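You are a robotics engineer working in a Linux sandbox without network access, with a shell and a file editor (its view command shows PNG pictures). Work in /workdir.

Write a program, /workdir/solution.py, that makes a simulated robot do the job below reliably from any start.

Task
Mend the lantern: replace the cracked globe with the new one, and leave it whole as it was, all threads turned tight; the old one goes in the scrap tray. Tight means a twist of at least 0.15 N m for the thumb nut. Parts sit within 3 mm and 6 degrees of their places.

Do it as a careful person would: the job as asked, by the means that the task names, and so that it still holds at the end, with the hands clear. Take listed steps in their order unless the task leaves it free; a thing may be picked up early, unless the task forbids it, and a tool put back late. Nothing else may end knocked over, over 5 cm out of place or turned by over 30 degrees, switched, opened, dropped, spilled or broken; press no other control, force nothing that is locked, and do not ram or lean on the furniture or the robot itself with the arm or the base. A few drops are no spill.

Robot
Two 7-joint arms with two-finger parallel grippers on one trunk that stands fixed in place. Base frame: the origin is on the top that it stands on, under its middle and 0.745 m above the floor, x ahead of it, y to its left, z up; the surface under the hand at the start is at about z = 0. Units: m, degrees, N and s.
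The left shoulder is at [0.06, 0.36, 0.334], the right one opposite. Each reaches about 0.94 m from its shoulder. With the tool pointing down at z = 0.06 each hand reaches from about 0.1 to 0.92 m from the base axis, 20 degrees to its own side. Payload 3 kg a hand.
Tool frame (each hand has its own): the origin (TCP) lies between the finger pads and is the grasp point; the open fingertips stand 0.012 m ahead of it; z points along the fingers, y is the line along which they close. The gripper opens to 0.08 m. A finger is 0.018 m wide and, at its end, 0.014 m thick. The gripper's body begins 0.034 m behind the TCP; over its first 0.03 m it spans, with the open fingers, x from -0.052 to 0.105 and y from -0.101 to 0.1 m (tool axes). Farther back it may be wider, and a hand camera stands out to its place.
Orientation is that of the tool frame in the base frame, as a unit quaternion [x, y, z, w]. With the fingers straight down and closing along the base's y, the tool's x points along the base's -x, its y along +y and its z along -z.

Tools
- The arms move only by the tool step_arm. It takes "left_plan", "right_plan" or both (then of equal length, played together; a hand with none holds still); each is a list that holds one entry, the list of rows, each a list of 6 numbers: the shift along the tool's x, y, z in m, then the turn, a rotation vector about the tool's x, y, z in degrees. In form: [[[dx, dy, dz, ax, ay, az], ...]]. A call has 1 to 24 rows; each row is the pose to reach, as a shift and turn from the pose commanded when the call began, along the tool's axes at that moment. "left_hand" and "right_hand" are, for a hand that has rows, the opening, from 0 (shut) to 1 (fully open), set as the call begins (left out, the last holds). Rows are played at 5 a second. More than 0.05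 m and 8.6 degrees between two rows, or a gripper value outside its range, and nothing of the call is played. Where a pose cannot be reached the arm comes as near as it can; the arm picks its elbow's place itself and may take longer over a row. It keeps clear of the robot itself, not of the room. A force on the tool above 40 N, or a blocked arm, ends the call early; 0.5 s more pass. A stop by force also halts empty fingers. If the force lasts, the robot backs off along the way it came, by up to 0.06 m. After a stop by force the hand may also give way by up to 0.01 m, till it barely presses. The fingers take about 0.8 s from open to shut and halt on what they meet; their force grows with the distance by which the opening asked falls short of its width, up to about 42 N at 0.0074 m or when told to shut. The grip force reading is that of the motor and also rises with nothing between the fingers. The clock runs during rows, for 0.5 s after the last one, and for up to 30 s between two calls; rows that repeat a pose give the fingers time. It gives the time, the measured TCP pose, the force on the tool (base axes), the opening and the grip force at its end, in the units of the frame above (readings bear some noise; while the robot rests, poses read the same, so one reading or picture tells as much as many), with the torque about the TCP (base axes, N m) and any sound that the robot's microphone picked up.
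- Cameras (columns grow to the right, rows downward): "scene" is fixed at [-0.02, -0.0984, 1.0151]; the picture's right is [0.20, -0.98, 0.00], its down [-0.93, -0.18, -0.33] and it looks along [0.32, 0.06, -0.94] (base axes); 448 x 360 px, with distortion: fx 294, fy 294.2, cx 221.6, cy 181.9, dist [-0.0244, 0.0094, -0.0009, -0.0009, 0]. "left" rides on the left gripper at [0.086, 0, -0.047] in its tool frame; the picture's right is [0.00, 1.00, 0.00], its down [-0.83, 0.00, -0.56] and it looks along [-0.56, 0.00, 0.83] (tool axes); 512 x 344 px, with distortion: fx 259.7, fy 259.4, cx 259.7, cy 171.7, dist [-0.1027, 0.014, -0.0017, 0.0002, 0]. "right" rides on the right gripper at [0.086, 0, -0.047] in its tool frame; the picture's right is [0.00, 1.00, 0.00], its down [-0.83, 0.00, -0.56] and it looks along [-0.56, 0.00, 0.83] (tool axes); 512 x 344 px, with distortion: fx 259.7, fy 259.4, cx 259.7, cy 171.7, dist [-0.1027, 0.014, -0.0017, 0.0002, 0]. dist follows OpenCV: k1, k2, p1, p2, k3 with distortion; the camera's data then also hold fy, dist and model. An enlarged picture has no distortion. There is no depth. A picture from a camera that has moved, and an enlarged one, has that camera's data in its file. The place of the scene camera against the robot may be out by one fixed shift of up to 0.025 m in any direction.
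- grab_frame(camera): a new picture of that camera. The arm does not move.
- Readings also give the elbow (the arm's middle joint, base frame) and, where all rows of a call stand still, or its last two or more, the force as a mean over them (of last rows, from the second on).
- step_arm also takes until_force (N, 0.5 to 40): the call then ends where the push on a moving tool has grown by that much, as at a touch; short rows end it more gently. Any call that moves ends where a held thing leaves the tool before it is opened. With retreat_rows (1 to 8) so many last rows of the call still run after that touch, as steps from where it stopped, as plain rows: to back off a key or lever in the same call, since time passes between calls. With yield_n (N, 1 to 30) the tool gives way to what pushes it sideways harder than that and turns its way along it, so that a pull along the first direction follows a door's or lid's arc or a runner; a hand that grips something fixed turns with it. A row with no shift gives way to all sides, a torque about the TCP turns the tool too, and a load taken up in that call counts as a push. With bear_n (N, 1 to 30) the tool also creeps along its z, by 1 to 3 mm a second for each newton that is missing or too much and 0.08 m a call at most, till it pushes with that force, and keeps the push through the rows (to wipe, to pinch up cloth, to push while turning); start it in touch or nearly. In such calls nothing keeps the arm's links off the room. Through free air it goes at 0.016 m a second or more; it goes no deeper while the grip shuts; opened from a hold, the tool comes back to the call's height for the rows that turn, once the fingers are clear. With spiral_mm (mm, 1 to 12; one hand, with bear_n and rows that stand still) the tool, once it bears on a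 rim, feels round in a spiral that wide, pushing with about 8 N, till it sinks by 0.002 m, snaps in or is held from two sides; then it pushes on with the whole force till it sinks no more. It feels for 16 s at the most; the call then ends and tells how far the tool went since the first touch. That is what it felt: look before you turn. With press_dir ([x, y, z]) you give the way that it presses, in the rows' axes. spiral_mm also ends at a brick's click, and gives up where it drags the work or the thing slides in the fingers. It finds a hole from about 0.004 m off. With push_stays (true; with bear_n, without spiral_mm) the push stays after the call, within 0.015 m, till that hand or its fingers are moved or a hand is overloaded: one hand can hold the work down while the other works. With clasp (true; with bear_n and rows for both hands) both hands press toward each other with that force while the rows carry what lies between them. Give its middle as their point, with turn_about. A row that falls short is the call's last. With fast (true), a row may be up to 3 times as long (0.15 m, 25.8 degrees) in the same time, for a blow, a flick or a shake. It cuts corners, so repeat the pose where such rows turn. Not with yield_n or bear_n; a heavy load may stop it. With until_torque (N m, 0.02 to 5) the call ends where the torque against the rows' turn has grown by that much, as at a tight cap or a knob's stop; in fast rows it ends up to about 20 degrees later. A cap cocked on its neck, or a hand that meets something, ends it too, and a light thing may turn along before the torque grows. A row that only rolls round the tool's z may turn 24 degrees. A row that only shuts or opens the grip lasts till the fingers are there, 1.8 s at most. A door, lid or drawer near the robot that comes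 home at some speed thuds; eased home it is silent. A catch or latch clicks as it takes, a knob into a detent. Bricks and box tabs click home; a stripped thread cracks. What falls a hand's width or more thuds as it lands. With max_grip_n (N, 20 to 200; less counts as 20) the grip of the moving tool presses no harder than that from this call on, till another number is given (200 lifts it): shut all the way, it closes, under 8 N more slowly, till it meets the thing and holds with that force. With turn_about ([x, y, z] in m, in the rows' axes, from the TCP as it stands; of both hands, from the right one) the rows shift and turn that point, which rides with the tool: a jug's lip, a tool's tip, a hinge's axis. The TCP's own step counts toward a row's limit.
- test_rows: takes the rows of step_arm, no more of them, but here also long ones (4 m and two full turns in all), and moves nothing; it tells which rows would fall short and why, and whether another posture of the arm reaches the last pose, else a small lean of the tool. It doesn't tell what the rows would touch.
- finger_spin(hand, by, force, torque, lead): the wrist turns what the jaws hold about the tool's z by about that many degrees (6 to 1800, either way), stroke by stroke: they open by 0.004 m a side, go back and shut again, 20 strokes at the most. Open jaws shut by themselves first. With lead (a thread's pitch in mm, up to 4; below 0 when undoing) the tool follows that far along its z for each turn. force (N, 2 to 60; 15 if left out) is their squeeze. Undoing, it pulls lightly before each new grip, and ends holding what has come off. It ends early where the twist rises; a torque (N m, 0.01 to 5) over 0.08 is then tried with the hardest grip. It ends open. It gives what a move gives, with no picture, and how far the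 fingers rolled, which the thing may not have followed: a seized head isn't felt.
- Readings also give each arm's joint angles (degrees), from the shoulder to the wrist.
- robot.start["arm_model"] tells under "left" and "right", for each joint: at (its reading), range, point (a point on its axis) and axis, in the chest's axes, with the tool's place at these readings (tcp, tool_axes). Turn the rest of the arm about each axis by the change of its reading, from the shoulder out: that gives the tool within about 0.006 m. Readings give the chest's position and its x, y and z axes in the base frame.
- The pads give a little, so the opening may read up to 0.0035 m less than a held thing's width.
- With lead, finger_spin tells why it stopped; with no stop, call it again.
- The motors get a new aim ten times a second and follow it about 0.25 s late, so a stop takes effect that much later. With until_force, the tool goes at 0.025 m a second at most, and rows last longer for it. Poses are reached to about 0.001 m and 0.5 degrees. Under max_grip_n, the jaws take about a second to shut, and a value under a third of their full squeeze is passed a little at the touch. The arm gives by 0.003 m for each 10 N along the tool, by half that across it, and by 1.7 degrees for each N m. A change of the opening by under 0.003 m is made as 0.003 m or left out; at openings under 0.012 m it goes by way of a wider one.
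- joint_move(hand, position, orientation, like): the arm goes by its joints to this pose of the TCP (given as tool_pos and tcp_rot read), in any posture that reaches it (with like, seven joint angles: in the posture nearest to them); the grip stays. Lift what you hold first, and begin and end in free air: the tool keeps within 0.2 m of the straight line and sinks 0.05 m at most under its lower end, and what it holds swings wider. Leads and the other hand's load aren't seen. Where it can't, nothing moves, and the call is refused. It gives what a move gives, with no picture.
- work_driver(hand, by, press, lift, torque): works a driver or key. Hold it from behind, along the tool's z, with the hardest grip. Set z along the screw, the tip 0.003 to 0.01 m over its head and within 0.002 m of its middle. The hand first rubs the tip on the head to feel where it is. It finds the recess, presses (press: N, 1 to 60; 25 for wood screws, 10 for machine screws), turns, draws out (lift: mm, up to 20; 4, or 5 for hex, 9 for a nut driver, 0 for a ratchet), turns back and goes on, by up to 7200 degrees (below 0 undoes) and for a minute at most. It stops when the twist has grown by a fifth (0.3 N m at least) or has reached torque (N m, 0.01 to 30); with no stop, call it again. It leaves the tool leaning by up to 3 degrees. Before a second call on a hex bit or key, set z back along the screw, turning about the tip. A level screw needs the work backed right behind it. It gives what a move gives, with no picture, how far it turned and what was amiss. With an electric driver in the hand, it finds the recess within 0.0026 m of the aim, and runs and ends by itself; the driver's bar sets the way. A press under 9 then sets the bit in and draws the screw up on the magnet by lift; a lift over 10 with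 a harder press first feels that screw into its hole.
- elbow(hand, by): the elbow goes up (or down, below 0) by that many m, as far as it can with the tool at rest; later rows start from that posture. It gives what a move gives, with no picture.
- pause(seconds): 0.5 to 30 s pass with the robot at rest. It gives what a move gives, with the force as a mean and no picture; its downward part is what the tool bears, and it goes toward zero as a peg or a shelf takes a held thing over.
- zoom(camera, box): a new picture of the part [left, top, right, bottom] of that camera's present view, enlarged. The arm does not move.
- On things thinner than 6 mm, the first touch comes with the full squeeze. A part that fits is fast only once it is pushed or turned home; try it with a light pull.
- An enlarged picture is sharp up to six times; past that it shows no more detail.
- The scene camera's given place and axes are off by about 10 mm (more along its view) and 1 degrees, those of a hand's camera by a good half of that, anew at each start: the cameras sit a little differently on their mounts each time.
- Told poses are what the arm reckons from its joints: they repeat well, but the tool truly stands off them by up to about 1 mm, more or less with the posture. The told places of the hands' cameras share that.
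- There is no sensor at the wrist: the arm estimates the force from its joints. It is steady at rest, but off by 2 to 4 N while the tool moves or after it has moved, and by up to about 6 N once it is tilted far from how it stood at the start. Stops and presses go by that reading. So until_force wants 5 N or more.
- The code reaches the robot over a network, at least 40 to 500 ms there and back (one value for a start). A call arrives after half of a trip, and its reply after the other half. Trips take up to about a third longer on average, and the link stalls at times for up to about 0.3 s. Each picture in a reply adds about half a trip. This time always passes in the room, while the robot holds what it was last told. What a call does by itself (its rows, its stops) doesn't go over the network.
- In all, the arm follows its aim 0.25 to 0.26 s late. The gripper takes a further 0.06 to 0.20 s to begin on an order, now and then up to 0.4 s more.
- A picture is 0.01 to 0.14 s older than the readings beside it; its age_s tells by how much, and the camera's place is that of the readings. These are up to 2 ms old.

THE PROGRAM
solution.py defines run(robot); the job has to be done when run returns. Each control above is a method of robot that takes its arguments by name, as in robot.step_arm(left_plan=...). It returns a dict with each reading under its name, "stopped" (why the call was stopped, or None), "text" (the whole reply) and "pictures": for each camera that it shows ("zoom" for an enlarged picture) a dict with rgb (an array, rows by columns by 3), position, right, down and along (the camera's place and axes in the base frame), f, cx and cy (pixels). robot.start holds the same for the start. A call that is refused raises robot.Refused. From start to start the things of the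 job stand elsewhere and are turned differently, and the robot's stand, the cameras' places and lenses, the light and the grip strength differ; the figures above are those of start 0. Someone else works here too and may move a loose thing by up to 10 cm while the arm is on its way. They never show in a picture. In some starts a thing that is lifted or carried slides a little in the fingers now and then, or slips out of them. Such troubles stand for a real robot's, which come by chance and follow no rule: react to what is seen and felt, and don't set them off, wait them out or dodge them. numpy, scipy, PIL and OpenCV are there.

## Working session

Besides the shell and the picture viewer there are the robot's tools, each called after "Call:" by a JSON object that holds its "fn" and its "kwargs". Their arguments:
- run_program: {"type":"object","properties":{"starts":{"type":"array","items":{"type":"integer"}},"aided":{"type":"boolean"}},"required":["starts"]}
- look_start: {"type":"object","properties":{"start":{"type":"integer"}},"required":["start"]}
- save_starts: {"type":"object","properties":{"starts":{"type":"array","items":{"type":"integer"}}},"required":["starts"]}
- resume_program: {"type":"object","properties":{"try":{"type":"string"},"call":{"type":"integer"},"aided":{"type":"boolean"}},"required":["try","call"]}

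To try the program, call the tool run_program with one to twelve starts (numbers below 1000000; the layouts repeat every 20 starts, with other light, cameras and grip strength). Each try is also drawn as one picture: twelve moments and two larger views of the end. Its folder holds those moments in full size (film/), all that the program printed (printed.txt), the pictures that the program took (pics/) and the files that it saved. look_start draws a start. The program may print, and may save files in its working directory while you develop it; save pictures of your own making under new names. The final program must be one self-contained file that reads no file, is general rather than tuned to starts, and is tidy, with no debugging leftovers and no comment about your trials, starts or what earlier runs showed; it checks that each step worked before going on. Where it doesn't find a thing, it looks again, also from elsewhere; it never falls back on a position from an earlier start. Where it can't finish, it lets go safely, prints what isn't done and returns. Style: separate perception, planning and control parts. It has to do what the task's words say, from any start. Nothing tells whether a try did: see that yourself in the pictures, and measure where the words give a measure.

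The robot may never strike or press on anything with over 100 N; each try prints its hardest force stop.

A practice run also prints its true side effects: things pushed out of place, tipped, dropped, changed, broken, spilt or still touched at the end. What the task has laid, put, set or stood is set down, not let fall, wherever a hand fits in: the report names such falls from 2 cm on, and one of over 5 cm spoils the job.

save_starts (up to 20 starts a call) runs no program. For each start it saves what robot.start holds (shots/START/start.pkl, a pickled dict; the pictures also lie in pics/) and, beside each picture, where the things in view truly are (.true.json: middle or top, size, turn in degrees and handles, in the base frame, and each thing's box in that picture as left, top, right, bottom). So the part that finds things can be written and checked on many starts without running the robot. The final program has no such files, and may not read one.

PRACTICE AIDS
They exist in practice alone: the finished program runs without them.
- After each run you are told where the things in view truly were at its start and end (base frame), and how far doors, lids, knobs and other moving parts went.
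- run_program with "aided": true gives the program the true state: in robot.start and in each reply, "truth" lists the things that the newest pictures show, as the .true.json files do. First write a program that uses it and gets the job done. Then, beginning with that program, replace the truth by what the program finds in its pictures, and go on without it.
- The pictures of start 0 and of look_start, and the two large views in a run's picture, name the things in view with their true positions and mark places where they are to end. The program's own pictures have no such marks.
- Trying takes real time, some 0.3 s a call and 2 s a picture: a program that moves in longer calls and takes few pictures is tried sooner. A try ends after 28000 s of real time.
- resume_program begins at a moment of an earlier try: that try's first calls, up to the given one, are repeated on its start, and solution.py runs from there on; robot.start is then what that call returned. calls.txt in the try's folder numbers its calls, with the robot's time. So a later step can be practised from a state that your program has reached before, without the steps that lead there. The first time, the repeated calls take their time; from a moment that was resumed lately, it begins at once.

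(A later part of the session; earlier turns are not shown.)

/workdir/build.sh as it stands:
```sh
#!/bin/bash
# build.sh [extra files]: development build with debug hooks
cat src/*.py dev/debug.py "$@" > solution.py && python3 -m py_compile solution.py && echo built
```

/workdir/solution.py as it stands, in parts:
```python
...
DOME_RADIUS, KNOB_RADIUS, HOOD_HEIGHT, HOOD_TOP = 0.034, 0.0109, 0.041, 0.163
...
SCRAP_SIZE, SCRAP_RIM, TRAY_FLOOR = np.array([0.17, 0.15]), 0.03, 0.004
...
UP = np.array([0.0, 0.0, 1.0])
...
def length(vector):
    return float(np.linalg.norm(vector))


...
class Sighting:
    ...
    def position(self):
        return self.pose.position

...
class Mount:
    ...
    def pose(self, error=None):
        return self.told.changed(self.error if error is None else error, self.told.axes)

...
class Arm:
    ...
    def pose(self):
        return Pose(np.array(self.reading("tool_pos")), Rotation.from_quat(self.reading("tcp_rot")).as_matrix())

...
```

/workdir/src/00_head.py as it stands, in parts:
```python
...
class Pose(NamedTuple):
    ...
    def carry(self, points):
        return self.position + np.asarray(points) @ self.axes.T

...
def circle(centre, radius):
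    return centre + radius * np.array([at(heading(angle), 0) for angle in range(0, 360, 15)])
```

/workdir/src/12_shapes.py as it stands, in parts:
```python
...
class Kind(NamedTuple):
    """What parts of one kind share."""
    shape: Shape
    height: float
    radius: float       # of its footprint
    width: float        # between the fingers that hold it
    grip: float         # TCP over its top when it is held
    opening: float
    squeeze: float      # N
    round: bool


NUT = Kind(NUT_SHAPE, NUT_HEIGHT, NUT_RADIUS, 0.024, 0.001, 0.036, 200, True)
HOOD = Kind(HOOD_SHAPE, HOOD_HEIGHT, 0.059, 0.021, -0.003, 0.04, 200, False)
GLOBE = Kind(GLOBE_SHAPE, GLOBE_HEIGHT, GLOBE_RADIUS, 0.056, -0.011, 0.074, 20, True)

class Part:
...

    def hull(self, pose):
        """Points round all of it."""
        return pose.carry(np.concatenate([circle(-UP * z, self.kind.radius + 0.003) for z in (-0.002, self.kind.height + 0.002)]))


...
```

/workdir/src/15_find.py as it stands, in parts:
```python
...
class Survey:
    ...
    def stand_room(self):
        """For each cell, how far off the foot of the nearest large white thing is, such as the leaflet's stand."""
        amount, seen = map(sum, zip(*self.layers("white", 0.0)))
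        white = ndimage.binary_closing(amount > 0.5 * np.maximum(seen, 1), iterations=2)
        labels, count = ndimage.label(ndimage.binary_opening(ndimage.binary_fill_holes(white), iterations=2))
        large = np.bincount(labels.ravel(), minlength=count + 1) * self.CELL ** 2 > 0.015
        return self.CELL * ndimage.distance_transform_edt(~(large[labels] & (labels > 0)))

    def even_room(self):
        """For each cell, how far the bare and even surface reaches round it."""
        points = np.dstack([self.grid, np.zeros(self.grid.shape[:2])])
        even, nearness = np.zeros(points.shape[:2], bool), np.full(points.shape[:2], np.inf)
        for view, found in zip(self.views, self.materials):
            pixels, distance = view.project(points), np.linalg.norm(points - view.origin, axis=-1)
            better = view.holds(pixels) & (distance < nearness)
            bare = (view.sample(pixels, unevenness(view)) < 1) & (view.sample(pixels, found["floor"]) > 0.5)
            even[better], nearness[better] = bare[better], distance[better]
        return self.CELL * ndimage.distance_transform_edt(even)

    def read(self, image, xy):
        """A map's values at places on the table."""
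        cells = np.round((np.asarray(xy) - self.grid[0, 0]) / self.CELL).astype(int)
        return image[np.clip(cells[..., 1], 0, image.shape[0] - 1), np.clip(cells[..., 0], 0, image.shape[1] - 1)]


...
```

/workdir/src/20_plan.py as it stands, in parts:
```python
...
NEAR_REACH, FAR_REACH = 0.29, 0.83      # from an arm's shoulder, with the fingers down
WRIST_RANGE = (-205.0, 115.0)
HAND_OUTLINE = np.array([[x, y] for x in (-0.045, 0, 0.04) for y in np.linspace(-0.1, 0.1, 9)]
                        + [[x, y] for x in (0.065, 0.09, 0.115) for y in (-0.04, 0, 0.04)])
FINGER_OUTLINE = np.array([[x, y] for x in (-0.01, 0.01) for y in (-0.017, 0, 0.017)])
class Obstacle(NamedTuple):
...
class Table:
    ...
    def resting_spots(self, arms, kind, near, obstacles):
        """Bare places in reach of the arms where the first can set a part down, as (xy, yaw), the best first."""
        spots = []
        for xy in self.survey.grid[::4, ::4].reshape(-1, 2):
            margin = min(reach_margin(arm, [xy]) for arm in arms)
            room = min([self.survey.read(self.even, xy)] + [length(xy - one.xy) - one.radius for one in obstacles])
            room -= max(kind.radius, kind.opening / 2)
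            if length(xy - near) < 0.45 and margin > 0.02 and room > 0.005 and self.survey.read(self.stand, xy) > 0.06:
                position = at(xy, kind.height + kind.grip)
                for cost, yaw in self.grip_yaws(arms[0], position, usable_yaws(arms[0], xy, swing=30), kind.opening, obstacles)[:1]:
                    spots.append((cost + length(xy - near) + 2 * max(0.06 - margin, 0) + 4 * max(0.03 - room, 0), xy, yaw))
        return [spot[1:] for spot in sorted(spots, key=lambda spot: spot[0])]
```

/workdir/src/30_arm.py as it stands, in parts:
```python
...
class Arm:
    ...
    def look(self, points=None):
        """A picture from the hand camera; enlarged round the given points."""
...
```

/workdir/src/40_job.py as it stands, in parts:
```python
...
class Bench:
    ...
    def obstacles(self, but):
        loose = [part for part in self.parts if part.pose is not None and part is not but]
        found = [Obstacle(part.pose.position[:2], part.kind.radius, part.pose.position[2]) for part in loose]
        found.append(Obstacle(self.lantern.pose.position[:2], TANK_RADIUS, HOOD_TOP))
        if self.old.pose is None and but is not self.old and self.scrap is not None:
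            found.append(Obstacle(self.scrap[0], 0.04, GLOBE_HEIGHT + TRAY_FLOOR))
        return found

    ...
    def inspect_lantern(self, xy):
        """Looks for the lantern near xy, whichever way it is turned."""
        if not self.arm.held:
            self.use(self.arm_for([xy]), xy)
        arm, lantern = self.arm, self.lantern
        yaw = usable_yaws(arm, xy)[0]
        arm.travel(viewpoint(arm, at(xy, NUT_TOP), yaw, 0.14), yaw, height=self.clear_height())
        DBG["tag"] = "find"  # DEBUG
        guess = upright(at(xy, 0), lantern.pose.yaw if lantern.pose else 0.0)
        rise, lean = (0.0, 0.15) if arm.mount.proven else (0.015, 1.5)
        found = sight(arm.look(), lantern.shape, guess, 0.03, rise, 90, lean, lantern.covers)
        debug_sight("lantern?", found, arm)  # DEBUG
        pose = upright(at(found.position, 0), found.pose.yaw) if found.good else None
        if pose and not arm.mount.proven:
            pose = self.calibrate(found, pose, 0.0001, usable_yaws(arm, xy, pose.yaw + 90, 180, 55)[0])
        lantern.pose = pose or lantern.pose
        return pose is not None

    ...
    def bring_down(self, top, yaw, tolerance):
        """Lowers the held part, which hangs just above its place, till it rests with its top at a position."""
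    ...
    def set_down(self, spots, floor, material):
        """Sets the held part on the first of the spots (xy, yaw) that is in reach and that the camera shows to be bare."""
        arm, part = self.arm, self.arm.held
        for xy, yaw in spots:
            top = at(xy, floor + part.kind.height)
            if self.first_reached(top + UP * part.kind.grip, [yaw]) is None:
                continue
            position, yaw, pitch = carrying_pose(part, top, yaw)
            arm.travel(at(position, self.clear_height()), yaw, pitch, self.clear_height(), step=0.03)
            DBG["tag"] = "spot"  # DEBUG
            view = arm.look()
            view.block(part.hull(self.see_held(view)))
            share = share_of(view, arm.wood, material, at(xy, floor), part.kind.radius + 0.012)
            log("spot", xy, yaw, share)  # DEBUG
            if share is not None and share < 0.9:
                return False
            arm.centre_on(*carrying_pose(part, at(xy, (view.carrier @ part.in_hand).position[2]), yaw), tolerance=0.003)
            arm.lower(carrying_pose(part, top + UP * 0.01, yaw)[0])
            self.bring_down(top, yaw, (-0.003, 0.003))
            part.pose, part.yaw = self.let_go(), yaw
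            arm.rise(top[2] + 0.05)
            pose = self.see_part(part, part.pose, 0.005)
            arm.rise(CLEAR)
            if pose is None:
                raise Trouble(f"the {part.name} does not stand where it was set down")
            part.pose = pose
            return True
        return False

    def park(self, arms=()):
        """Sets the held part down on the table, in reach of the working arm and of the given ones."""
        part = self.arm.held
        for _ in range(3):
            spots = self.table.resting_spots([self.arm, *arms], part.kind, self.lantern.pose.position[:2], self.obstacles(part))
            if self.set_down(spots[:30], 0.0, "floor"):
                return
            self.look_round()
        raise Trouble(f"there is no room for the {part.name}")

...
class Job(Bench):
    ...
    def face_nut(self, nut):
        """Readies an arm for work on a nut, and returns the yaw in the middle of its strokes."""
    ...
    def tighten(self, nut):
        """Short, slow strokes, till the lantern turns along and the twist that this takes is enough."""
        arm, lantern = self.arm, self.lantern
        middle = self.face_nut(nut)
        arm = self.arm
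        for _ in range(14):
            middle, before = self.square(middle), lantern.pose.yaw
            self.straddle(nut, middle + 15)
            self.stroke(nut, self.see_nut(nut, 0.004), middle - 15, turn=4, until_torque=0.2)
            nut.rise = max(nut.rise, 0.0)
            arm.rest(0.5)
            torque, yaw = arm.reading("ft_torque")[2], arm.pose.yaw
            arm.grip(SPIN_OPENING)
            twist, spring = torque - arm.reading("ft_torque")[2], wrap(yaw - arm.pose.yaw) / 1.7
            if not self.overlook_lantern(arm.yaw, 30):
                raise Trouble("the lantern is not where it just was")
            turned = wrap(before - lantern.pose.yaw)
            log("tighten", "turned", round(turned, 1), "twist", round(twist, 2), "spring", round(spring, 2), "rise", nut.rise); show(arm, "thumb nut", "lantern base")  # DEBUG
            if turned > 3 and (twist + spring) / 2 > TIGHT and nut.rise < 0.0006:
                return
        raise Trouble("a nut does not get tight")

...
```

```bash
            xy = middle + along * heading(side) + across * heading(side + 90)
            position = at(xy, TRAY_FLOOR + GLOBE_HEIGHT + GLOBE.grip)
            ranked = self.table.grip_yaws(arm, position, usable_yaws(arm, xy), GLOBE.opening, self.obstacles(self.old))
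            spots += [(cost + 2 * length(xy - middle) + 3 * max(0.04 - reach_margin(arm, [xy]), 0), xy, yaw) for cost, yaw in ranked[:4]]
        return [spot[1:] for spot in sorted(spots, key=lambda spot: spot[0])]

    def scrap_old_globe(self):
        for _ in range(3):
            if self.scrap is not None:
                self.fetch(self.old, self.scrap[0])
                if self.set_down(self.scrap_spots(), TRAY_FLOOR, "black"):
                    return
            self.look_round()
        raise Trouble("the scrap tray was not found")

    def line_up(self, part, yaw, above):
        """Brings the held part straight above its place on the lantern, with both in view. Returns the yaw."""
        arm = self.arm
        for count in range(4):
            if not part.kind.round:
                yaw += wrap(self.lantern.pose.yaw - yaw_in_hand(part) - yaw, 180)
            position, yaw, pitch = carrying_pose(part, self.lantern.place(part).position + UP * above, yaw)
            if count and length(position - arm.pose.position) < 0.0008 and abs(pitch - arm.pitch) < 0.8 and abs(yaw - arm.yaw) < 0.6:
                arm.centre_on(position, yaw, pitch, 0.0003)
                return yaw
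            if abs(pitch) > 10:
                break
            if arm.aim[2] > position[2] + 0.02:
                arm.travel(at(position, arm.aim[2]), yaw, pitch, step=0.03)
                arm.lower(position)
            arm.centre_on(position, yaw, pitch)
            DBG["tag"] = "lineup"  # DEBUG
            view = arm.look()
            self.see_held(view)
            if not self.see_lantern(view, 0.003, 2.0):
                raise Trouble("the lantern is not where it just was")
        arm.rise(self.clear_height())
        self.park()
        raise Trouble(f"the {part.name} could not be lined up")

    def fit(self, part):
        """Sets a part in its place on the lantern."""
        if part not in self.lantern.parts:
            part.rise = THREAD_LENGTH if part.kind is NUT else 0.0
            self.fetch(part, self.lantern.place(part).position)
            self.find_lantern()
            arm, yaw = self.arm, self.work_yaw(part)
            if part is self.hood:
                yaws = usable_yaws(arm, self.lantern.pose.position, self.lantern.pose.yaw - yaw_in_hand(part), 360)
                yaw = self.first_reached(self.lantern.place(part).position, yaws) or yaw
            if part.kind is GLOBE:
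                yaw = self.line_up(part, yaw, STUD_TOP + 0.015 + GLOBE_HEIGHT - GLOBE_TOP)
            yaw = self.line_up(part, yaw, {NUT: 0.016, HOOD: 0.03, GLOBE: 0.02}[part.kind])
            top = self.lantern.place(part).position
            if part is self.hood:
                arm.lower(arm.aim - UP * 0.012)
            self.bring_down(top, yaw, (-0.002, 0.0015))
            self.let_go()
            self.lantern.parts.append(part)
            arm.rise(top[2] + 0.04)
        else:
            self.find_lantern()
            self.arm.travel(self.lantern.place(part).position + UP * 0.04, self.work_yaw(part), height=CLEAR)
        place = self.lantern.place(part)
        pose = self.see_part(part, place, 0.004)
        if pose is None or length(pose.position - place.position) > 0.0025:
            raise Trouble(f"the {part.name} does not sit in its place")

    def put_on_nut(self, nut):
        if nut not in self.lantern.parts:
            self.fit(nut)
        self.spin(nut, self.face_nut(nut), -1, 0.0002)

    def leave(self):
        if self.arm.held:
            self.park()
        self.arm.rise(0.35)

    def steps(self):
        first, second = self.nuts
        return [("find the lantern", self.begin),
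                ("take off the first nut", lambda: self.take_off_nut(first)),
                ("take off the second nut", lambda: self.take_off_nut(second)),
                ("take off the hood", lambda: self.put_aside(self.hood)),
                ("put the cracked globe in the scrap tray", self.scrap_old_globe),
                ("put in the new globe", lambda: self.fit(self.new)),
                ("put on the hood", lambda: self.fit(self.hood)),
                ("screw on the first nut", lambda: self.put_on_nut(first)),
                ("screw on the second nut", lambda: self.put_on_nut(second)),
                ("tighten the second nut", lambda: self.tighten(second)),
                ("tighten the first nut", lambda: self.tighten(first)),
                ("take the hands away", self.leave)]


def attempt(job, robot, step, tries=5):
    """Runs a step till it works. Returns whether it did."""
    for _ in range(tries):
        try:
            step()
            return True
        except (Trouble, robot.Refused) as trouble:
            print(f"Trouble: {trouble}")
            log("TROUBLE", trouble, job.arm.reply["clock"]); show(job.arm)  # DEBUG
            job.recover()
    return False


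def run(robot):
    job = Job(robot)
    job = debug_resume(robot) or job  # DEBUG
    steps = job.steps()
    for index, (name, step) in enumerate(steps):
        if debug_step(job, index, name): continue  # DEBUG
        if not attempt(job, robot, step):
            attempt(job, robot, job.leave, 2)
            print("Not done: " + "; ".join(name for name, _ in steps[index:]))
            return
    print("The lantern is mended.")
EOF
cat > dev/debug.py <<'EOF'

import pickle, time, os, copy
np.set_printoptions(precision=4, suppress=True, linewidth=220)
DBG = dict(views=0, quiet=True, tag='', first=0, t0=time.time())
def log(*a):
    with open('log.txt','a') as f: print(*a,file=f)
def debug_move(arm, stop):
    r = arm.reply
    extra = {k: v for k, v in r.items() if k not in ('text', 'truth', 'pictures', 'clock','stopped') and not k.startswith(('left_', 'right_', 'chest', 'head pan', 'right joints', 'left joints','stopped in')) and v is not None}
    if DBG['quiet'] and not stop and not extra: return
    p, R = arm.pose
    log(f"  ~[{r['clock']:.1f}] {arm.name[0]} {p} yaw {arm.yaw:.0f} err {np.round((p-arm.aim)*1000,1)} F {arm.reading('ft_force')} Tz {arm.reading('ft_torque')[2]} gap {arm.gap} q7 {arm.reading('joint angles')[6]} {str(stop or '')[:110]} {extra or ''}")
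def debug_view(arm, picture):
    DBG['views'] += 1
    pic = dict(picture); pic['rgb'] = cv2.imencode('.png', np.asarray(picture['rgb']))[1]
    with open('views.pkl', 'ab') as f:
        pickle.dump(dict(n=DBG['views'], tag=DBG['tag'], hand=arm.name, pic=pic, pose=tuple(arm.pose), mount=tuple(arm.mount.pose()), gap=arm.gap, clock=arm.reply['clock'], truth=arm.reply.get('truth'), wood=arm.wood), f)
def debug_sight(name,s,arm,held=None):
    log(f"  #{DBG['views']} [{arm.reply['clock']:.0f}] {name} sup {s.support:.2f} {np.round(s.position*1000,1)} yaw {s.pose.yaw:.1f} tilt {s.pose.tilt:.1f}", '' if held is None else f"in hand {np.round(held.position*1000,1)} pitch {math.degrees(math.atan2(held.axes[0,2],-held.axes[2,2])):.1f} gap {arm.gap}")
def truth(arm, *names):
    return [o for o in arm.reply.get('truth', []) if (o['name'] in names or not names) and 'centre' in o]
def show(arm, *names):
    if 'truth' in arm.reply: log('   truth', ' | '.join(f"{o['name'][:3]+o['name'][-5:]} {o.get('centre')} {o.get('yaw')} t{o.get('tilt')}" for o in truth(arm, *(names or ('thumb nut','lantern base','lantern hood','new globe','cracked globe')))))
def debug_scores(x): log('   scores',np.round(x,2))
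def debug_resume(robot):
    return resumed(robot) if 'resumed' in globals() else None
def debug_step(job,index,name):
    if index<DBG['first']: return True
    if index>=DBG.get('last',99): return True
    if job.arm:
        log('STEP',index,name,job.arm.reply['clock'],'real',round(time.time()-DBG['t0'])); show(job.arm)
        pickle.dump(dict(index=index,arm=job.arms.index(job.arm),clock=job.arm.reply['clock'],
            arms=[dict({k:getattr(a,k) for k in('aim','aim_axes','yaw','pitch','wood')},told=tuple(a.mount.told),error=a.mount.error,proven=a.mount.proven,held=job.parts.index(a.held) if a.held else None) for a in job.arms],
            parts=[dict(rise=p.rise,yaw=p.yaw,pose=p.pose and tuple(p.pose),in_hand=p.in_hand and tuple(p.in_hand),on=p in job.lantern.parts,seated=job.seated.get(p)) for p in job.parts],
            lantern=tuple(job.lantern.pose),scrap=job.scrap,even=np.uint8(np.minimum(job.table.even/0.002,255)),stand=np.uint8(np.minimum(job.table.stand/0.002,100))),open(f'cp_{index}.pkl','wb'))
EOF
cat > dev/embed.py <<'EOF'
# embed.py RUN STEP -> dev/state.py ; prints the call to resume from
import sys,pickle,base64,zlib
run,name=sys.argv[1:3]
st=pickle.load(open(f'runs/{run}/cp_{name}.pkl','rb'))
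calls=[l.split() for l in open(f'runs/{run}/calls.txt') if l[0].isdigit()]
print('resume',run,[c[0] for c in calls if c[3] in('step_arm','joint_move','pause') and float(c[1])<=st['clock']+0.051][-1])
open('dev/state.py','w').write(f"\nimport base64,zlib\nSTATE=pickle.loads(zlib.decompress(base64.b64decode({base64.b64encode(zlib.compress(pickle.dumps(st)))!r})))\n"+'''
def resumed(robot):
    st=STATE; job=Job(robot); DBG['first']=st['index']
    for a,d in zip(job.arms,st['arms']):
        for k in('aim','aim_axes','yaw','pitch','wood'): setattr(a,k,d[k])
        a.mount=Mount(Pose(*d['told'])); a.mount.error,a.mount.proven=d['error'],d['proven']
        a.held=None if d['held'] is None else job.parts[d['held']]
    job.arm=job.arms[st['arm']]; job.lantern.parts=[]; job.lantern.pose=Pose(*st['lantern']); job.scrap=st['scrap']
    for p,d in zip(job.parts,st['parts']):
        p.rise,p.yaw,p.pose,p.in_hand=d['rise'],d['yaw'],d['pose'] and Pose(*d['pose']),d['in_hand'] and Pose(*d['in_hand'])
        if d['on']: job.lantern.parts.append(p)
        if d['seated']: job.seated[p]=d['seated']
    t=object.__new__(Table); t.survey=Survey([],None); t.even,t.stand=st['even']*0.002,st['stand']*0.002; job.table=t
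    return job
''')
EOF
sed -i 's/^NUT = Kind/NUT = Kind/' src/12_shapes.py
cat > dev/t5.py <<'EOF'
from dev.lib import *
import time
ims=[]
class A:
    def __init__(s,side): s.side=side; s.shoulder=np.array([0.06,0.36*side])
    def azimuth(s,p): return bearing(p[:2]-s.shoulder)
for r in range(100,112):
    vs=load(f'013_start{r}'); V=[mkview(v) for v in vs]; S=Survey(V,table_colour(V)); T=Table(S); t=time.time()
    c=S.lanterns()[0]; g=S.white_globes()[0]; sc=S.scrap_tray()
    ob=[Obstacle(c,0.06,0.163),Obstacle(g,0.028,0.079),Obstacle(sc[0],0.04,0.079)]
    im=np.dstack([np.clip(T.even*4000,0,200),np.clip(T.stand*2000,0,120),(T.stand==0)*255]).astype(np.uint8).copy()
    P=lambda xy:tuple(np.round((xy-S.grid[0,0])/S.CELL).astype(int).tolist()); out=[]
    for k,arms in ((NUT,[A(1)]),(NUT,[A(1)]),(HOOD,[A(1)]),(GLOBE,[A(-1),A(1)])):
        sp=T.resting_spots(arms,k,c,ob); xy,yaw=sp[0]; ob.append(Obstacle(xy,k.radius,k.height)); out.append((np.round(xy,2).tolist(),int(yaw),len(sp)))
        cv2.line(im,P(xy),P(xy+0.1*tool_axes(yaw)[:2,0]),(0,255,255),1)
    for o in ob: cv2.circle(im,P(o.xy),int(o.radius/S.CELL),(255,255,255),1)
    ims.append(np.rot90(im[::-1])[:,:]); print(r,out,round(time.time()-t,1))
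save('my/a.png',ims,4)
EOF
./build.sh && python3 -m dev.t5
```

```text
built
100 [([0.24, 0.02], -120, 320), ([0.3, -0.08], -150, 303), ([0.32, 0.0], -120, 42), ([0.35, -0.14], 90, 107)] 1.3
101 [([0.3, 0.06], -150, 351), ([0.35, 0.0], -90, 335), ([0.05, -0.18], -120, 75), ([0.29, -0.02], 150, 115)] 1.4
102 [([0.19, -0.03], -120, 491), ([0.25, 0.05], -30, 478), ([0.13, -0.11], -120, 132), ([0.17, 0.05], 120, 73)] 1.6
103 [([0.32, -0.06], -150, 286), ([0.32, -0.14], -180, 269), ([0.4, -0.1], 0, 40), ([0.38, -0.22], 0, 99)] 1.3
104 [([0.14, -0.06], -60, 263), ([0.27, -0.08], -120, 246), ([0.33, -0.14], -150, 74), ([0.45, 0.1], 90, 74)] 1.2
105 [([0.22, 0.05], -30, 462), ([0.16, -0.03], -120, 443), ([0.09, -0.11], -120, 86), ([0.41, -0.16], 90, 109)] 1.6
106 [([0.13, -0.05], -120, 463), ([0.16, -0.13], -90, 450), ([0.17, 0.05], -30, 102), ([0.35, 0.21], 120, 75)] 1.5
107 [([0.08, -0.06], -90, 388), ([0.06, -0.13], -120, 374), ([0.41, -0.24], -120, 92), ([0.33, -0.02], 120, 60)] 1.4
108 [([0.37, 0.11], -120, 464), ([0.17, -0.19], -120, 446), ([0.08, -0.16], -120, 91), ([0.11, -0.02], 30, 85)] 1.6
109 [([0.19, -0.05], -120, 472), ([0.24, 0.05], -30, 459), ([0.13, -0.13], -120, 118), ([0.14, 0.02], 120, 85)] 1.6
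110 [([0.13, 0.02], -60, 268), ([0.03, -0.14], -120, 252), ([0.37, -0.03], -120, 55), ([0.35, -0.16], 150, 72)] 1.3
111 [([0.09, -0.06], -120, 475), ([0.13, 0.02], 0, 462), ([0.06, -0.16], -120, 141), ([0.38, -0.05], 150, 177)] 1.7
```

View /workdir/my/a.png

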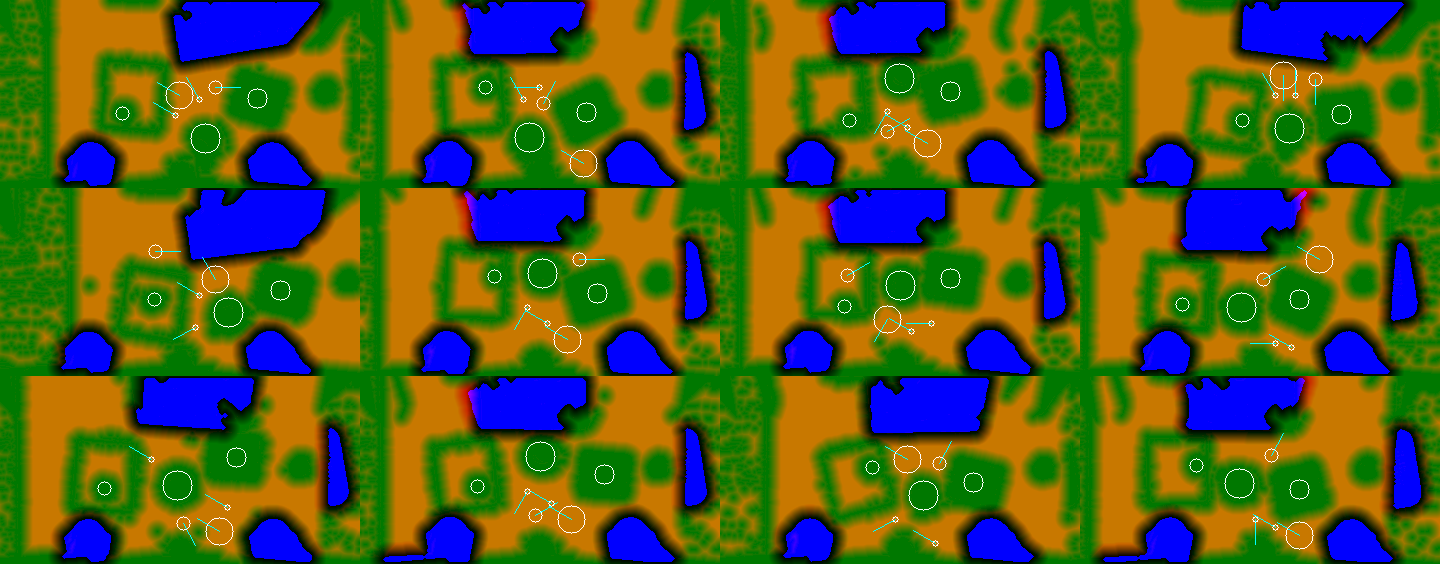

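```bash
cd /workdir && python3 - <<'EOF'
f=open('src/15_find.py').read()
a=f.index('        labels, count = ndimage.label(ndimage.binary_opening'); b=f.index('    def even_room')
f=f[:a]+'''        white = ndimage.binary_opening(ndimage.binary_fill_holes(white), iterations=2).astype(np.uint8)
        free = np.ones_like(white)
        for outline in cv2.findContours(white, cv2.RETR_EXTERNAL, cv2.CHAIN_APPROX_SIMPLE)[0]:
            if cv2.contourArea(outline) * self.CELL ** 2 > 0.015:
                cv2.fillConvexPoly(free, cv2.convexHull(outline), 0)
        return self.CELL * ndimage.distance_transform_edt(free)

'''+f[b:]
open('src/15_find.py','w').write(f)
p=open('src/20_plan.py').read()
p=p.replace("WRIST_RANGE = (-205.0, 115.0)\n","WRIST_RANGE = (-205.0, 115.0)\nTRUNK_FRONT = 0.12                      # nothing is set down nearer to the robot than this x\n")
p=p.replace("if length(xy - near) < 0.45 and margin > 0.02 and room > 0.005 and self.survey.read(self.stand, xy) > 0.06:","if xy[0] > TRUNK_FRONT and length(xy - near) < 0.5 and min(margin - 0.02, room - 0.005, self.survey.read(self.stand, xy) - 0.06) > 0:")
open('src/20_plan.py','w').write(p)
j=open('src/40_job.py').read()
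j=j.replace('''            spots = self.table.resting_spots([self.arm, *arms], part.kind, self.lantern.pose.position[:2], self.obstacles(part))
''','''            near, obstacles = self.lantern.pose.position[:2], self.obstacles(part)
            if self.hood in self.lantern.parts:
                reserved = self.table.resting_spots([self.arm], HOOD, near, obstacles)[:1]
                obstacles += [Obstacle(xy, HOOD.radius + 0.01, HOOD_HEIGHT) for xy, _ in reserved]
            spots = self.table.resting_spots([self.arm, *arms], part.kind, near, obstacles)
''')
j=j.replace("top + UP * 0.01, yaw)[0])\n            self.bring_down(top, yaw, (-0.003, 0.003))","top + UP * 0.011, yaw)[0])\n            self.bring_down(top, yaw, (-0.003, TRAY_FLOOR + 0.002))")
j=j.replace('''        arm, lantern = self.arm, self.lantern
        middle = self.face_nut(nut)
        arm = self.arm
''','''        middle = self.face_nut(nut)
        arm, lantern = self.arm, self.lantern
''')
j=j.replace("{NUT: 0.016, HOOD: 0.03, GLOBE: 0.02}[part.kind]","part.kind.hover")
open('src/40_job.py','w').write(j)
s=open('src/12_shapes.py').read()
s=s.replace("    squeeze: float      # N\n","    squeeze: float      # N\n    hover: float        # over its place on the lantern while it is lined up\n")
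s=s.replace("0.036, 200, True","0.036, 200, 0.016, True").replace("0.04, 200, False","0.04, 200, 0.03, False").replace("0.074, 20, True","0.074, 20, 0.02, True")
open('src/12_shapes.py','w').write(s)
EOF
./build.sh && python3 -m dev.t5 && python3 -m pyflakes solution.py 2>&1 | head
```

```text
built
100 [([0.24, 0.02], -120, 333), ([0.3, -0.08], -150, 316), ([0.32, 0.0], -120, 63), ([0.35, -0.14], 60, 133)] 1.5
101 [([0.3, 0.06], -150, 392), ([0.35, 0.0], -90, 376), ([0.4, -0.08], 0, 116), ([0.29, -0.02], 150, 113)] 1.6
102 [([0.19, -0.03], -120, 480), ([0.25, 0.05], -30, 467), ([0.13, -0.11], -120, 158), ([0.17, 0.05], 120, 72)] 1.8
103 [([0.32, -0.06], -150, 306), ([0.32, -0.14], -180, 289), ([0.4, -0.1], 0, 86), ([0.38, -0.22], 0, 153)] 1.4
104 [([0.14, -0.06], -60, 270), ([0.27, -0.08], -120, 256), ([0.33, -0.14], -150, 114), ([0.37, -0.26], 30, 131)] 1.4
105 [([0.22, 0.05], -30, 419), ([0.16, -0.03], -120, 400), ([0.48, -0.29], -90, 113), ([0.41, -0.18], 90, 52)] 1.6
106 [([0.13, -0.05], -120, 429), ([0.16, -0.13], -90, 420), ([0.17, 0.05], -30, 136), ([0.35, 0.21], 120, 75)] 1.6
107 [([0.13, -0.1], -30, 409), ([0.32, -0.02], -210, 399), ([0.41, -0.24], -120, 172), ([0.37, 0.06], 150, 70)] 1.5
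108 [([0.37, 0.11], -120, 452), ([0.17, -0.19], -120, 434), ([0.13, -0.13], -90, 116), ([0.41, 0.02], 150, 68)] 1.6
109 [([0.19, -0.05], -120, 449), ([0.24, 0.05], -30, 436), ([0.13, -0.13], -120, 123), ([0.14, 0.02], 120, 79)] 1.6
110 [([0.13, 0.02], -60, 237), ([0.33, -0.05], -150, 226), ([0.35, -0.14], -180, 66), ([0.4, 0.0], 90, 108)] 1.3
111 [([0.13, 0.02], 0, 494), ([0.41, -0.05], 0, 483), ([0.45, -0.24], -90, 187), ([0.35, -0.03], 120, 78)] 1.7
python3.13: No module named pyflakes
```

Call:
{"fn": "run_program", "kwargs": {"starts": [109,110,107], "aided": true}}

```text
start 109: the program crashed; ended at 190 s after 133 calls; force stops 0; side effects: none; picture: runs/016_start109/film.png
truly, at the start (base frame, m): lantern base middle [0.373, -0.001, 0.071], turned -92.0 degrees; new globe middle [0.255, 0.252, 0.042], turned -175.0 degrees; lantern hood middle [0.373, -0.001, 0.143], turned -92.0 degrees; thumb nut middle [0.375, 0.047, 0.139], turned -92.0 degrees; thumb nut middle [0.371, -0.049, 0.139], turned -92.0 degrees; cracked globe middle [0.373, -0.001, 0.09], turned -92.0 degrees; scrap tray top [0.301, -0.254, 0.004], turned -95.0 degrees; leaflet middle [0.575, 0.03, 0.133], turned -90.0 degrees; parts tray middle [0.296, 0.298, 0.008], turned -83.0 degrees
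truly, at the end (base frame, m): lantern base middle [0.373, 0.002, 0.071], turned -91.0 degrees; new globe middle [0.255, 0.252, 0.042], turned -175.0 degrees; lantern hood middle [0.373, 0.002, 0.143], turned -91.0 degrees; thumb nut middle [0.375, 0.05, 0.145], turned 112.0 degrees; thumb nut middle [0.372, -0.046, 0.139], turned -91.0 degrees; cracked globe middle [0.374, 0.002, 0.09], turned -92.0 degrees; scrap tray top [0.301, -0.254, 0.004], turned -95.0 degrees; leaflet middle [0.575, 0.03, 0.133], turned -90.0 degrees; parts tray middle [0.296, 0.298, 0.008], turned -83.0 degrees; scrap tray middle [0.301, -0.254, 0.015], turned -95.0 degrees
Traceback (most recent call last):
  File "solution.py", line 1510, in run
    if not attempt(job, robot, step):
           ~~~~~~~^^^^^^^^^^^^^^^^^^
  File "solution.py", line 1495, in attempt
    step()
    ~~~~^^
  File "solution.py", line 1478, in <lambda>
    ("take off the first nut", lambda: self.take_off_nut(first)),
                                       ~~~~~~~~~~~~~~~~~^^^^^^^
  File "solution.py", line 1362, in take_off_nut
    self.put_aside(nut)
    ~~~~~~~~~~~~~~^^^^^
  File "solution.py", line 1389, in put_aside
    self.fetch(part, self.lantern.place(part).position)
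    ~~~~~~~~~~^^^^^^^^^^^^^^^^^^^^^^^^^^^^^^^^^^^^^^^^^
  File "solution.py", line 1245, in fetch
    self.pick_up(part, self.lantern.place(part), self.work_yaw(part))
    ~~~~~~~~~~~~^^^^^^^^^^^^^^^^^^^^^^^^^^^^^^^^^^^^^^^^^^^^^^^^^^^^^
  File "solution.py", line 1144, in pick_up
    pose = self.see_part(part, pose, 0.005)
  File "solution.py", line 1055, in see_part
    view = self.arm.look(part.hull(guess) + np.array([[x, y, 0] for x in (-reach, reach) for y in (-reach, reach)])[:, None])
  File "solution.py", line 821, in look
    box = [int(round(value)) for value in np.r_[middle - half, middle + half]]
               ~~~~~^^^^^^^
TypeError: type numpy.ndarray doesn't define __round__ method

start 110: the program crashed; ended at 220 s after 136 calls; force stops 0; side effects: none; picture: runs/016_start110/film.png
truly, at the start (base frame, m): lantern base middle [0.224, -0.097, 0.071], turned -108.0 degrees; new globe middle [0.33, 0.112, 0.042], turned 79.0 degrees; lantern hood middle [0.224, -0.097, 0.143], turned -108.0 degrees; thumb nut middle [0.239, -0.052, 0.139], turned -108.0 degrees; thumb nut middle [0.208, -0.143, 0.139], turned -108.0 degrees; cracked globe middle [0.224, -0.097, 0.09], turned -108.0 degrees; scrap tray top [0.273, -0.294, 0.004], turned -103.0 degrees; leaflet middle [0.571, -0.094, 0.133], turned -89.0 degrees; blue pyjama shorts middle [0.846, -0.101, 0.034], its own corners (two of the hem, then the upper outer ends) [[0.892, -0.111, 0.001], [0.883, 0.018, 0.001], [0.779, 0.017, 0.006], [0.753, -0.131, 0.002]], the middle of its top edge [0.826, -0.025, 0.001], 18% lying open; parts tray middle [0.289, 0.175, 0.008], turned -76.0 degrees
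truly, at the end (base frame, m): lantern base middle [0.227, -0.093, 0.071], turned -107.0 degrees; new globe middle [0.33, 0.112, 0.042], turned 79.0 degrees; lantern hood middle [0.227, -0.093, 0.143], turned -107.0 degrees; thumb nut middle [0.241, -0.047, 0.145], turned 31.0 degrees; thumb nut middle [0.213, -0.139, 0.139], turned -107.0 degrees; cracked globe middle [0.227, -0.093, 0.09], turned -107.0 degrees; scrap tray top [0.273, -0.294, 0.004], turned -103.0 degrees; parts tray middle [0.289, 0.175, 0.008], turned -76.0 degrees; scrap tray middle [0.273, -0.294, 0.015], turned -103.0 degrees; leaflet middle [0.571, -0.094, 0.133], turned -89.0 degrees
Traceback (most recent call last):
  File "solution.py", line 1510, in run
    if not attempt(job, robot, step):
           ~~~~~~~^^^^^^^^^^^^^^^^^^
  File "solution.py", line 1495, in attempt
    step()
    ~~~~^^
  File "solution.py", line 1478, in <lambda>
    ("take off the first nut", lambda: self.take_off_nut(first)),
                                       ~~~~~~~~~~~~~~~~~^^^^^^^
  File "solution.py", line 1362, in take_off_nut
    self.put_aside(nut)
    ~~~~~~~~~~~~~~^^^^^
  File "solution.py", line 1389, in put_aside
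    self.fetch(part, self.lantern.place(part).position)
    ~~~~~~~~~~^^^^^^^^^^^^^^^^^^^^^^^^^^^^^^^^^^^^^^^^^
  File "solution.py", line 1245, in fetch
    self.pick_up(part, self.lantern.place(part), self.work_yaw(part))
    ~~~~~~~~~~~~^^^^^^^^^^^^^^^^^^^^^^^^^^^^^^^^^^^^^^^^^^^^^^^^^^^^^
  File "solution.py", line 1144, in pick_up
    pose = self.see_part(part, pose, 0.005)
  File "solution.py", line 1055, in see_part
    view = self.arm.look(part.hull(guess) + np.array([[x, y, 0] for x in (-reach, reach) for y in (-reach, reach)])[:, None])
  File "solution.py", line 821, in look
    box = [int(round(value)) for value in np.r_[middle - half, middle + half]]
               ~~~~~^^^^^^^
TypeError: type numpy.ndarray doesn't define __round__ method

start 107: the program crashed; ended at 219 s after 141 calls; force stops 0; side effects: none; picture: runs/016_start107/film.png
truly, at the start (base frame, m): lantern base middle [0.224, 0.066, 0.071], turned -127.0 degrees; new globe middle [0.239, 0.301, 0.042], turned -155.0 degrees; lantern hood middle [0.224, 0.066, 0.143], turned -127.0 degrees; thumb nut middle [0.253, 0.105, 0.139], turned -127.0 degrees; thumb nut middle [0.195, 0.028, 0.139], turned -127.0 degrees; cracked globe middle [0.224, 0.066, 0.09], turned -127.0 degrees; scrap tray top [0.257, -0.166, 0.004], turned -114.0 degrees; leaflet middle [0.547, 0.077, 0.133], turned -90.0 degrees; parts tray middle [0.28, 0.316, 0.008], turned -93.0 degrees; blue pyjama shorts middle [0.846, 0.049, 0.034], its own corners (two of the hem, then the upper outer ends) [[0.892, 0.039, 0.001], [0.883, 0.168, 0.001], [0.779, 0.167, 0.006], [0.753, 0.019, 0.002]], the middle of its top edge [0.826, 0.125, 0.001], 18% lying open
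truly, at the end (base frame, m): lantern base middle [0.23, 0.068, 0.071], turned -130.0 degrees; new globe middle [0.239, 0.301, 0.042], turned -155.0 degrees; lantern hood middle [0.23, 0.068, 0.143], turned -130.0 degrees; thumb nut middle [0.261, 0.105, 0.145], turned 156.0 degrees; thumb nut middle [0.199, 0.032, 0.139], turned -130.0 degrees; cracked globe middle [0.23, 0.067, 0.09], turned -131.0 degrees; scrap tray top [0.257, -0.166, 0.004], turned -114.0 degrees; parts tray middle [0.28, 0.316, 0.008], turned -93.0 degrees; leaflet middle [0.547, 0.077, 0.133], turned -90.0 degrees; scrap tray middle [0.257, -0.166, 0.015], turned -114.0 degrees
Traceback (most recent call last):
  File "solution.py", line 1510, in run
    if not attempt(job, robot, step):
           ~~~~~~~^^^^^^^^^^^^^^^^^^
  File "solution.py", line 1495, in attempt
    step()
    ~~~~^^
  File "solution.py", line 1478, in <lambda>
    ("take off the first nut", lambda: self.take_off_nut(first)),
                                       ~~~~~~~~~~~~~~~~~^^^^^^^
  File "solution.py", line 1362, in take_off_nut
    self.put_aside(nut)
    ~~~~~~~~~~~~~~^^^^^
  File "solution.py", line 1389, in put_aside
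    self.fetch(part, self.lantern.place(part).position)
    ~~~~~~~~~~^^^^^^^^^^^^^^^^^^^^^^^^^^^^^^^^^^^^^^^^^
  File "solution.py", line 1245, in fetch
    self.pick_up(part, self.lantern.place(part), self.work_yaw(part))
    ~~~~~~~~~~~~^^^^^^^^^^^^^^^^^^^^^^^^^^^^^^^^^^^^^^^^^^^^^^^^^^^^^
  File "solution.py", line 1144, in pick_up
    pose = self.see_part(part, pose, 0.005)
  File "solution.py", line 1055, in see_part
    view = self.arm.look(part.hull(guess) + np.array([[x, y, 0] for x in (-reach, reach) for y in (-reach, reach)])[:, None])
  File "solution.py", line 821, in look
    box = [int(round(value)) for value in np.r_[middle - half, middle + half]]
               ~~~~~^^^^^^^
TypeError: type numpy.ndarray doesn't define __round__ method
```

```bash
cd /workdir && python3 - <<'EOF'
j=open('src/40_job.py').read()
j=j.replace("view = self.arm.look(part.hull(guess) + np.array([[x, y, 0] for x in (-reach, reach) for y in (-reach, reach)])[:, None])","view = self.arm.look(part.hull(guess, reach + 0.003))")
open('src/40_job.py','w').write(j)
s=open('src/12_shapes.py').read()
s=s.replace('''    def hull(self, pose):
        """Points round all of it."""
        return pose.carry(np.concatenate([circle(-UP * z, self.kind.radius + 0.003) for z in (-0.002, self.kind.height + 0.002)]))
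''','''    def hull(self, pose, margin=0.003):
        """Points round all of it."""
        return pose.carry(np.concatenate([circle(-UP * z, self.kind.radius + margin) for z in (-0.002, self.kind.height + 0.002)]))
''')
open('src/12_shapes.py','w').write(s)
EOF
cut -c1-200 runs/016_start107/log.txt | head -70; grep -h "calibrate\|TROUBLE\|lantern?" runs/016_start1{09,10}/log.txt
```

```text
   scores [0.72 0.66 0.58 0.5  0.47 0.46]
   scores [0.57 0.24]
  #5 [19] lantern? sup 0.90 [231.   67.5   2.3] yaw 52.4 tilt 0.6 
calibrate 0.88 [-0.0046 -0.0007  0.003  -0.3725 -0.1216 -0.0831] [0.2244 0.0671 0.    ] 52.537630870672864 0.00022011623492767396
calibrate 0.78 [-0.0047 -0.001   0.0028 -0.4522 -0.3259  0.188 ] [0.2239 0.0672 0.    ] 52.13516488794359 0.0002451537544330936
calibrate 0.86 [-0.0053 -0.0005  0.0031 -0.4054  0.1261 -0.4754] [0.2242 0.0669 0.0001] 52.912218067737136 0.0002630942364467856
  #9 [32] lantern sup 0.85 [224.2  66.9  -0.1] yaw 52.8 tilt 0.0 
STEP 1 take off the first nut 32.2 real 34
   truth lan base [0.224, 0.066, 0.071] -127.0 t0 | newglobe [0.239, 0.301, 0.042] -155.0 t0 | lan hood [0.224, 0.066, 0.143] -127.0 t0 | thub nut [0.253, 0.105, 0.139] -127.0 t0 | thub nut [0.195, 0.
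  #10 [34] lantern sup 0.85 [224.2  66.9  -0.2] yaw 52.9 tilt 0.0 
   test [  0.2531   0.1052   0.1468 -79.0824   0.    ] every row is in reach
nut 0 0.78 [0.2535 0.1047 0.1461] rise 0.0 0.0 tool [1.2 1.  5.5] yaw -160 [-1.8  1.   1.4] 40.5
nut 0 0.78 [0.2549 0.1045 0.1462] rise 0.1 0.16 tool [0.9 1.2 5.2] yaw -161 [-0.7  1.  -0.1] 45.9
nut 0 0.78 [0.2561 0.104  0.1459] rise -0.2 0.15 tool [0.9 1.2 6.4] yaw -161 [-1.9  1.7  0.1] 51.4
nut 0 0.79 [0.2568 0.1046 0.1464] rise 0.3 0.33 tool [1.1 0.2 5. ] yaw -161 [-0.2  0.8  0.8] 57.9
nut 0 0.8 [0.2575 0.1048 0.1467] rise 0.58 0.54 tool [ 0.5 -1.   5.8] yaw -162 [ 0.6  0.3 -0.1] 63.6
nut 0 0.8 [0.2574 0.105  0.147 ] rise 0.82 0.76 tool [-0.1 -0.1  5.2] yaw -163 [-0.6 -0.4 -0.6] 69.8
nut 0 0.8 [0.2583 0.1046 0.1471] rise 0.99 0.97 tool [1.1 0.7 5.1] yaw -163 [-0.6  0.6  0.8] 74.4
nut 0 0.8 [0.2586 0.1047 0.1473] rise 1.13 1.16 tool [0.  0.3 5.3] yaw -164 [-1.4  1.5  0.3] 81.6
nut 0 0.8 [0.2586 0.1048 0.1474] rise 1.3 1.34 tool [ 0.2 -0.3  5.1] yaw -165 [-0.5  0.3  1.5] 86.1
  #20 [92] lantern sup 0.91 [227.9  68.2  -0.1] yaw 50.3 tilt 0.0 
nut 0 0.8 [0.259  0.1048 0.1479] rise 1.81 1.64 tool [0.2 0.3 4.9] yaw -168 [-0.9 -0.4  1.5] 97.0
nut 0 0.8 [0.2589 0.1048 0.148 ] rise 1.89 1.87 tool [0.2 0.2 6. ] yaw -169 [-0.9  0.6  0.4] 101.7
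nut 0 0.78 [0.2588 0.1048 0.1482] rise 2.04 2.07 tool [ 0.3 -0.2  5.3] yaw -170 [-0.7 -0.1  0.2] 106.2
nut 0 0.8 [0.2591 0.1048 0.1484] rise 2.32 2.3 tool [0.3 0.1 5.2] yaw -171 [-0.4 -0.3 -0.4] 110.8
nut 0 0.78 [0.2591 0.1047 0.1487] rise 2.52 2.53 tool [-0.   0.2  5.1] yaw -172 [-0.7  0.4  1.5] 115.4
nut 0 0.79 [0.2596 0.1046 0.1488] rise 2.72 2.74 tool [ 0.1 -0.2  5.5] yaw -172 [-0.8  0.2 -0.1] 120.1
nut 0 0.8 [0.2598 0.1044 0.1492] rise 3.04 3.0 tool [0.2 0.  5.3] yaw -173 [-1.1 -0.4  0.4] 124.7
nut 0 0.8 [0.2599 0.1045 0.1495] rise 3.4 3.3 tool [-0.4  0.3  5.4] yaw -174 [-1.   0.5  1.6] 129.3
nut 0 0.79 [0.2599 0.1047 0.1496] rise 3.48 3.52 tool [0.2 0.  5.5] yaw -175 [-1.3  1.   0.6] 133.9
  #30 [141] lantern sup 0.89 [229.2  68.4   0.3] yaw 50.1 tilt 0.1 
nut 0 0.79 [0.2601 0.105  0.15  ] rise 3.85 3.8 tool [0.1 0.5 6.1] yaw -176 [-0.5  0.5  2.2] 146.5
nut 0 0.8 [0.2605 0.1048 0.1501] rise 4.02 4.04 tool [0.3 0.5 5.4] yaw -177 [-1.4  1.2  1. ] 152.8
nut 0 0.79 [0.2603 0.1051 0.1505] rise 4.36 4.33 tool [ 0.2 -0.2  5.5] yaw -178 [-1.7  0.5  0.4] 157.8
nut 0 0.79 [0.2606 0.1052 0.1506] rise 4.45 4.54 tool [-0.  -0.2  5.7] yaw -178 [-0.9  2.1  0.3] 162.8
nut 0 0.78 [0.2608 0.1052 0.1508] rise 4.71 4.77 tool [ 0.  -0.1  5.9] yaw -178 [-0.2  0.  -0.7] 167.8
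nut 0 0.8 [0.2609 0.1049 0.1513] rise 5.13 5.07 tool [0.1 0.2 5.4] yaw -178 [-0.7  1.  -0.3] 172.9
nut 0 0.8 [0.2609 0.105  0.1516] rise 5.48 5.39 tool [ 0.1 -0.1  5.6] yaw -178 [-2.4  1.1  0.6] 178.0
nut 0 0.8 [0.261  0.1049 0.1517] rise 5.57 5.62 tool [ 0.1 -0.2  5.8] yaw -178 [-0.9  0.4 -0.1] 183.2
nut 0 0.8 [0.2613 0.1049 0.1521] rise 6.0 5.93 tool [ 0.2 -0.1  4.8] yaw -178 [-1.   1.   1.3] 188.2
  #40 [194] lantern sup 0.87 [230.4  68.9   0.1] yaw 49.9 tilt 0.1 
nut 0 0.78 [0.2612 0.105  0.152 ] rise 5.84 5.94 tool [0.2 1.  5.9] yaw -178 [-1.   1.8  2.2] 199.9
nut 0 0.8 [0.2615 0.1047 0.1521] rise 5.92 5.97 tool [0.4 0.2 5.3] yaw -178 [-1.1  2.   0.7] 206.1
nut 0 0.81 [0.261  0.1049 0.152 ] rise 5.86 5.95 tool [-0.3 -0.8  5.4] yaw -178 [-1.9  1.3 -0.3] 211.1
  #44 [214] lantern sup 0.81 [229.9  68.3  -0.4] yaw 49.7 tilt 0.1 
   test [   0.2609    0.1049    0.1525 -130.2547    0.    ] every row is in reach
  #5 [16] lantern? sup 0.95 [370.2  -4.1   2.8] yaw 87.6 tilt 0.4 
calibrate 0.82 [ 0.0009 -0.0013  0.0018  0.4865  0.1871  0.0549] [ 0.3722 -0.0016  0.    ] 87.52501618180888 0.000172042854213991
calibrate 0.74 [ 0.0005 -0.0012  0.0017  0.5038  0.3172 -0.092 ] [ 0.3722 -0.0015 -0.    ] 87.6875247217931 0.00018040081056625796
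calibrate 0.84 [ 0.0013 -0.0012  0.0019  0.4573 -0.0211  0.2558] [ 0.372  -0.0016 -0.0001] 87.19972431870386 0.00022229717000467902
  #5 [20] lantern? sup 0.90 [220.  -94.8   2.5] yaw 71.1 tilt 0.9 
calibrate 0.87 [ 0.0068 -0.0054  0.0008 -0.705  -0.2561 -0.2865] [ 0.2241 -0.0973  0.    ] 71.25548732874616 0.0002243861994958868
calibrate 0.81 [ 0.0059 -0.0051  0.0007 -0.6244 -0.0791 -0.5432] [ 0.2237 -0.097  -0.    ] 71.65043858835213 0.0002466378665610023
calibrate 0.84 [ 0.0055 -0.0052  0.0008 -0.5919  0.1347 -0.835 ] [ 0.2239 -0.0969 -0.0001] 72.03527653316563 0.00024729799119727514
```

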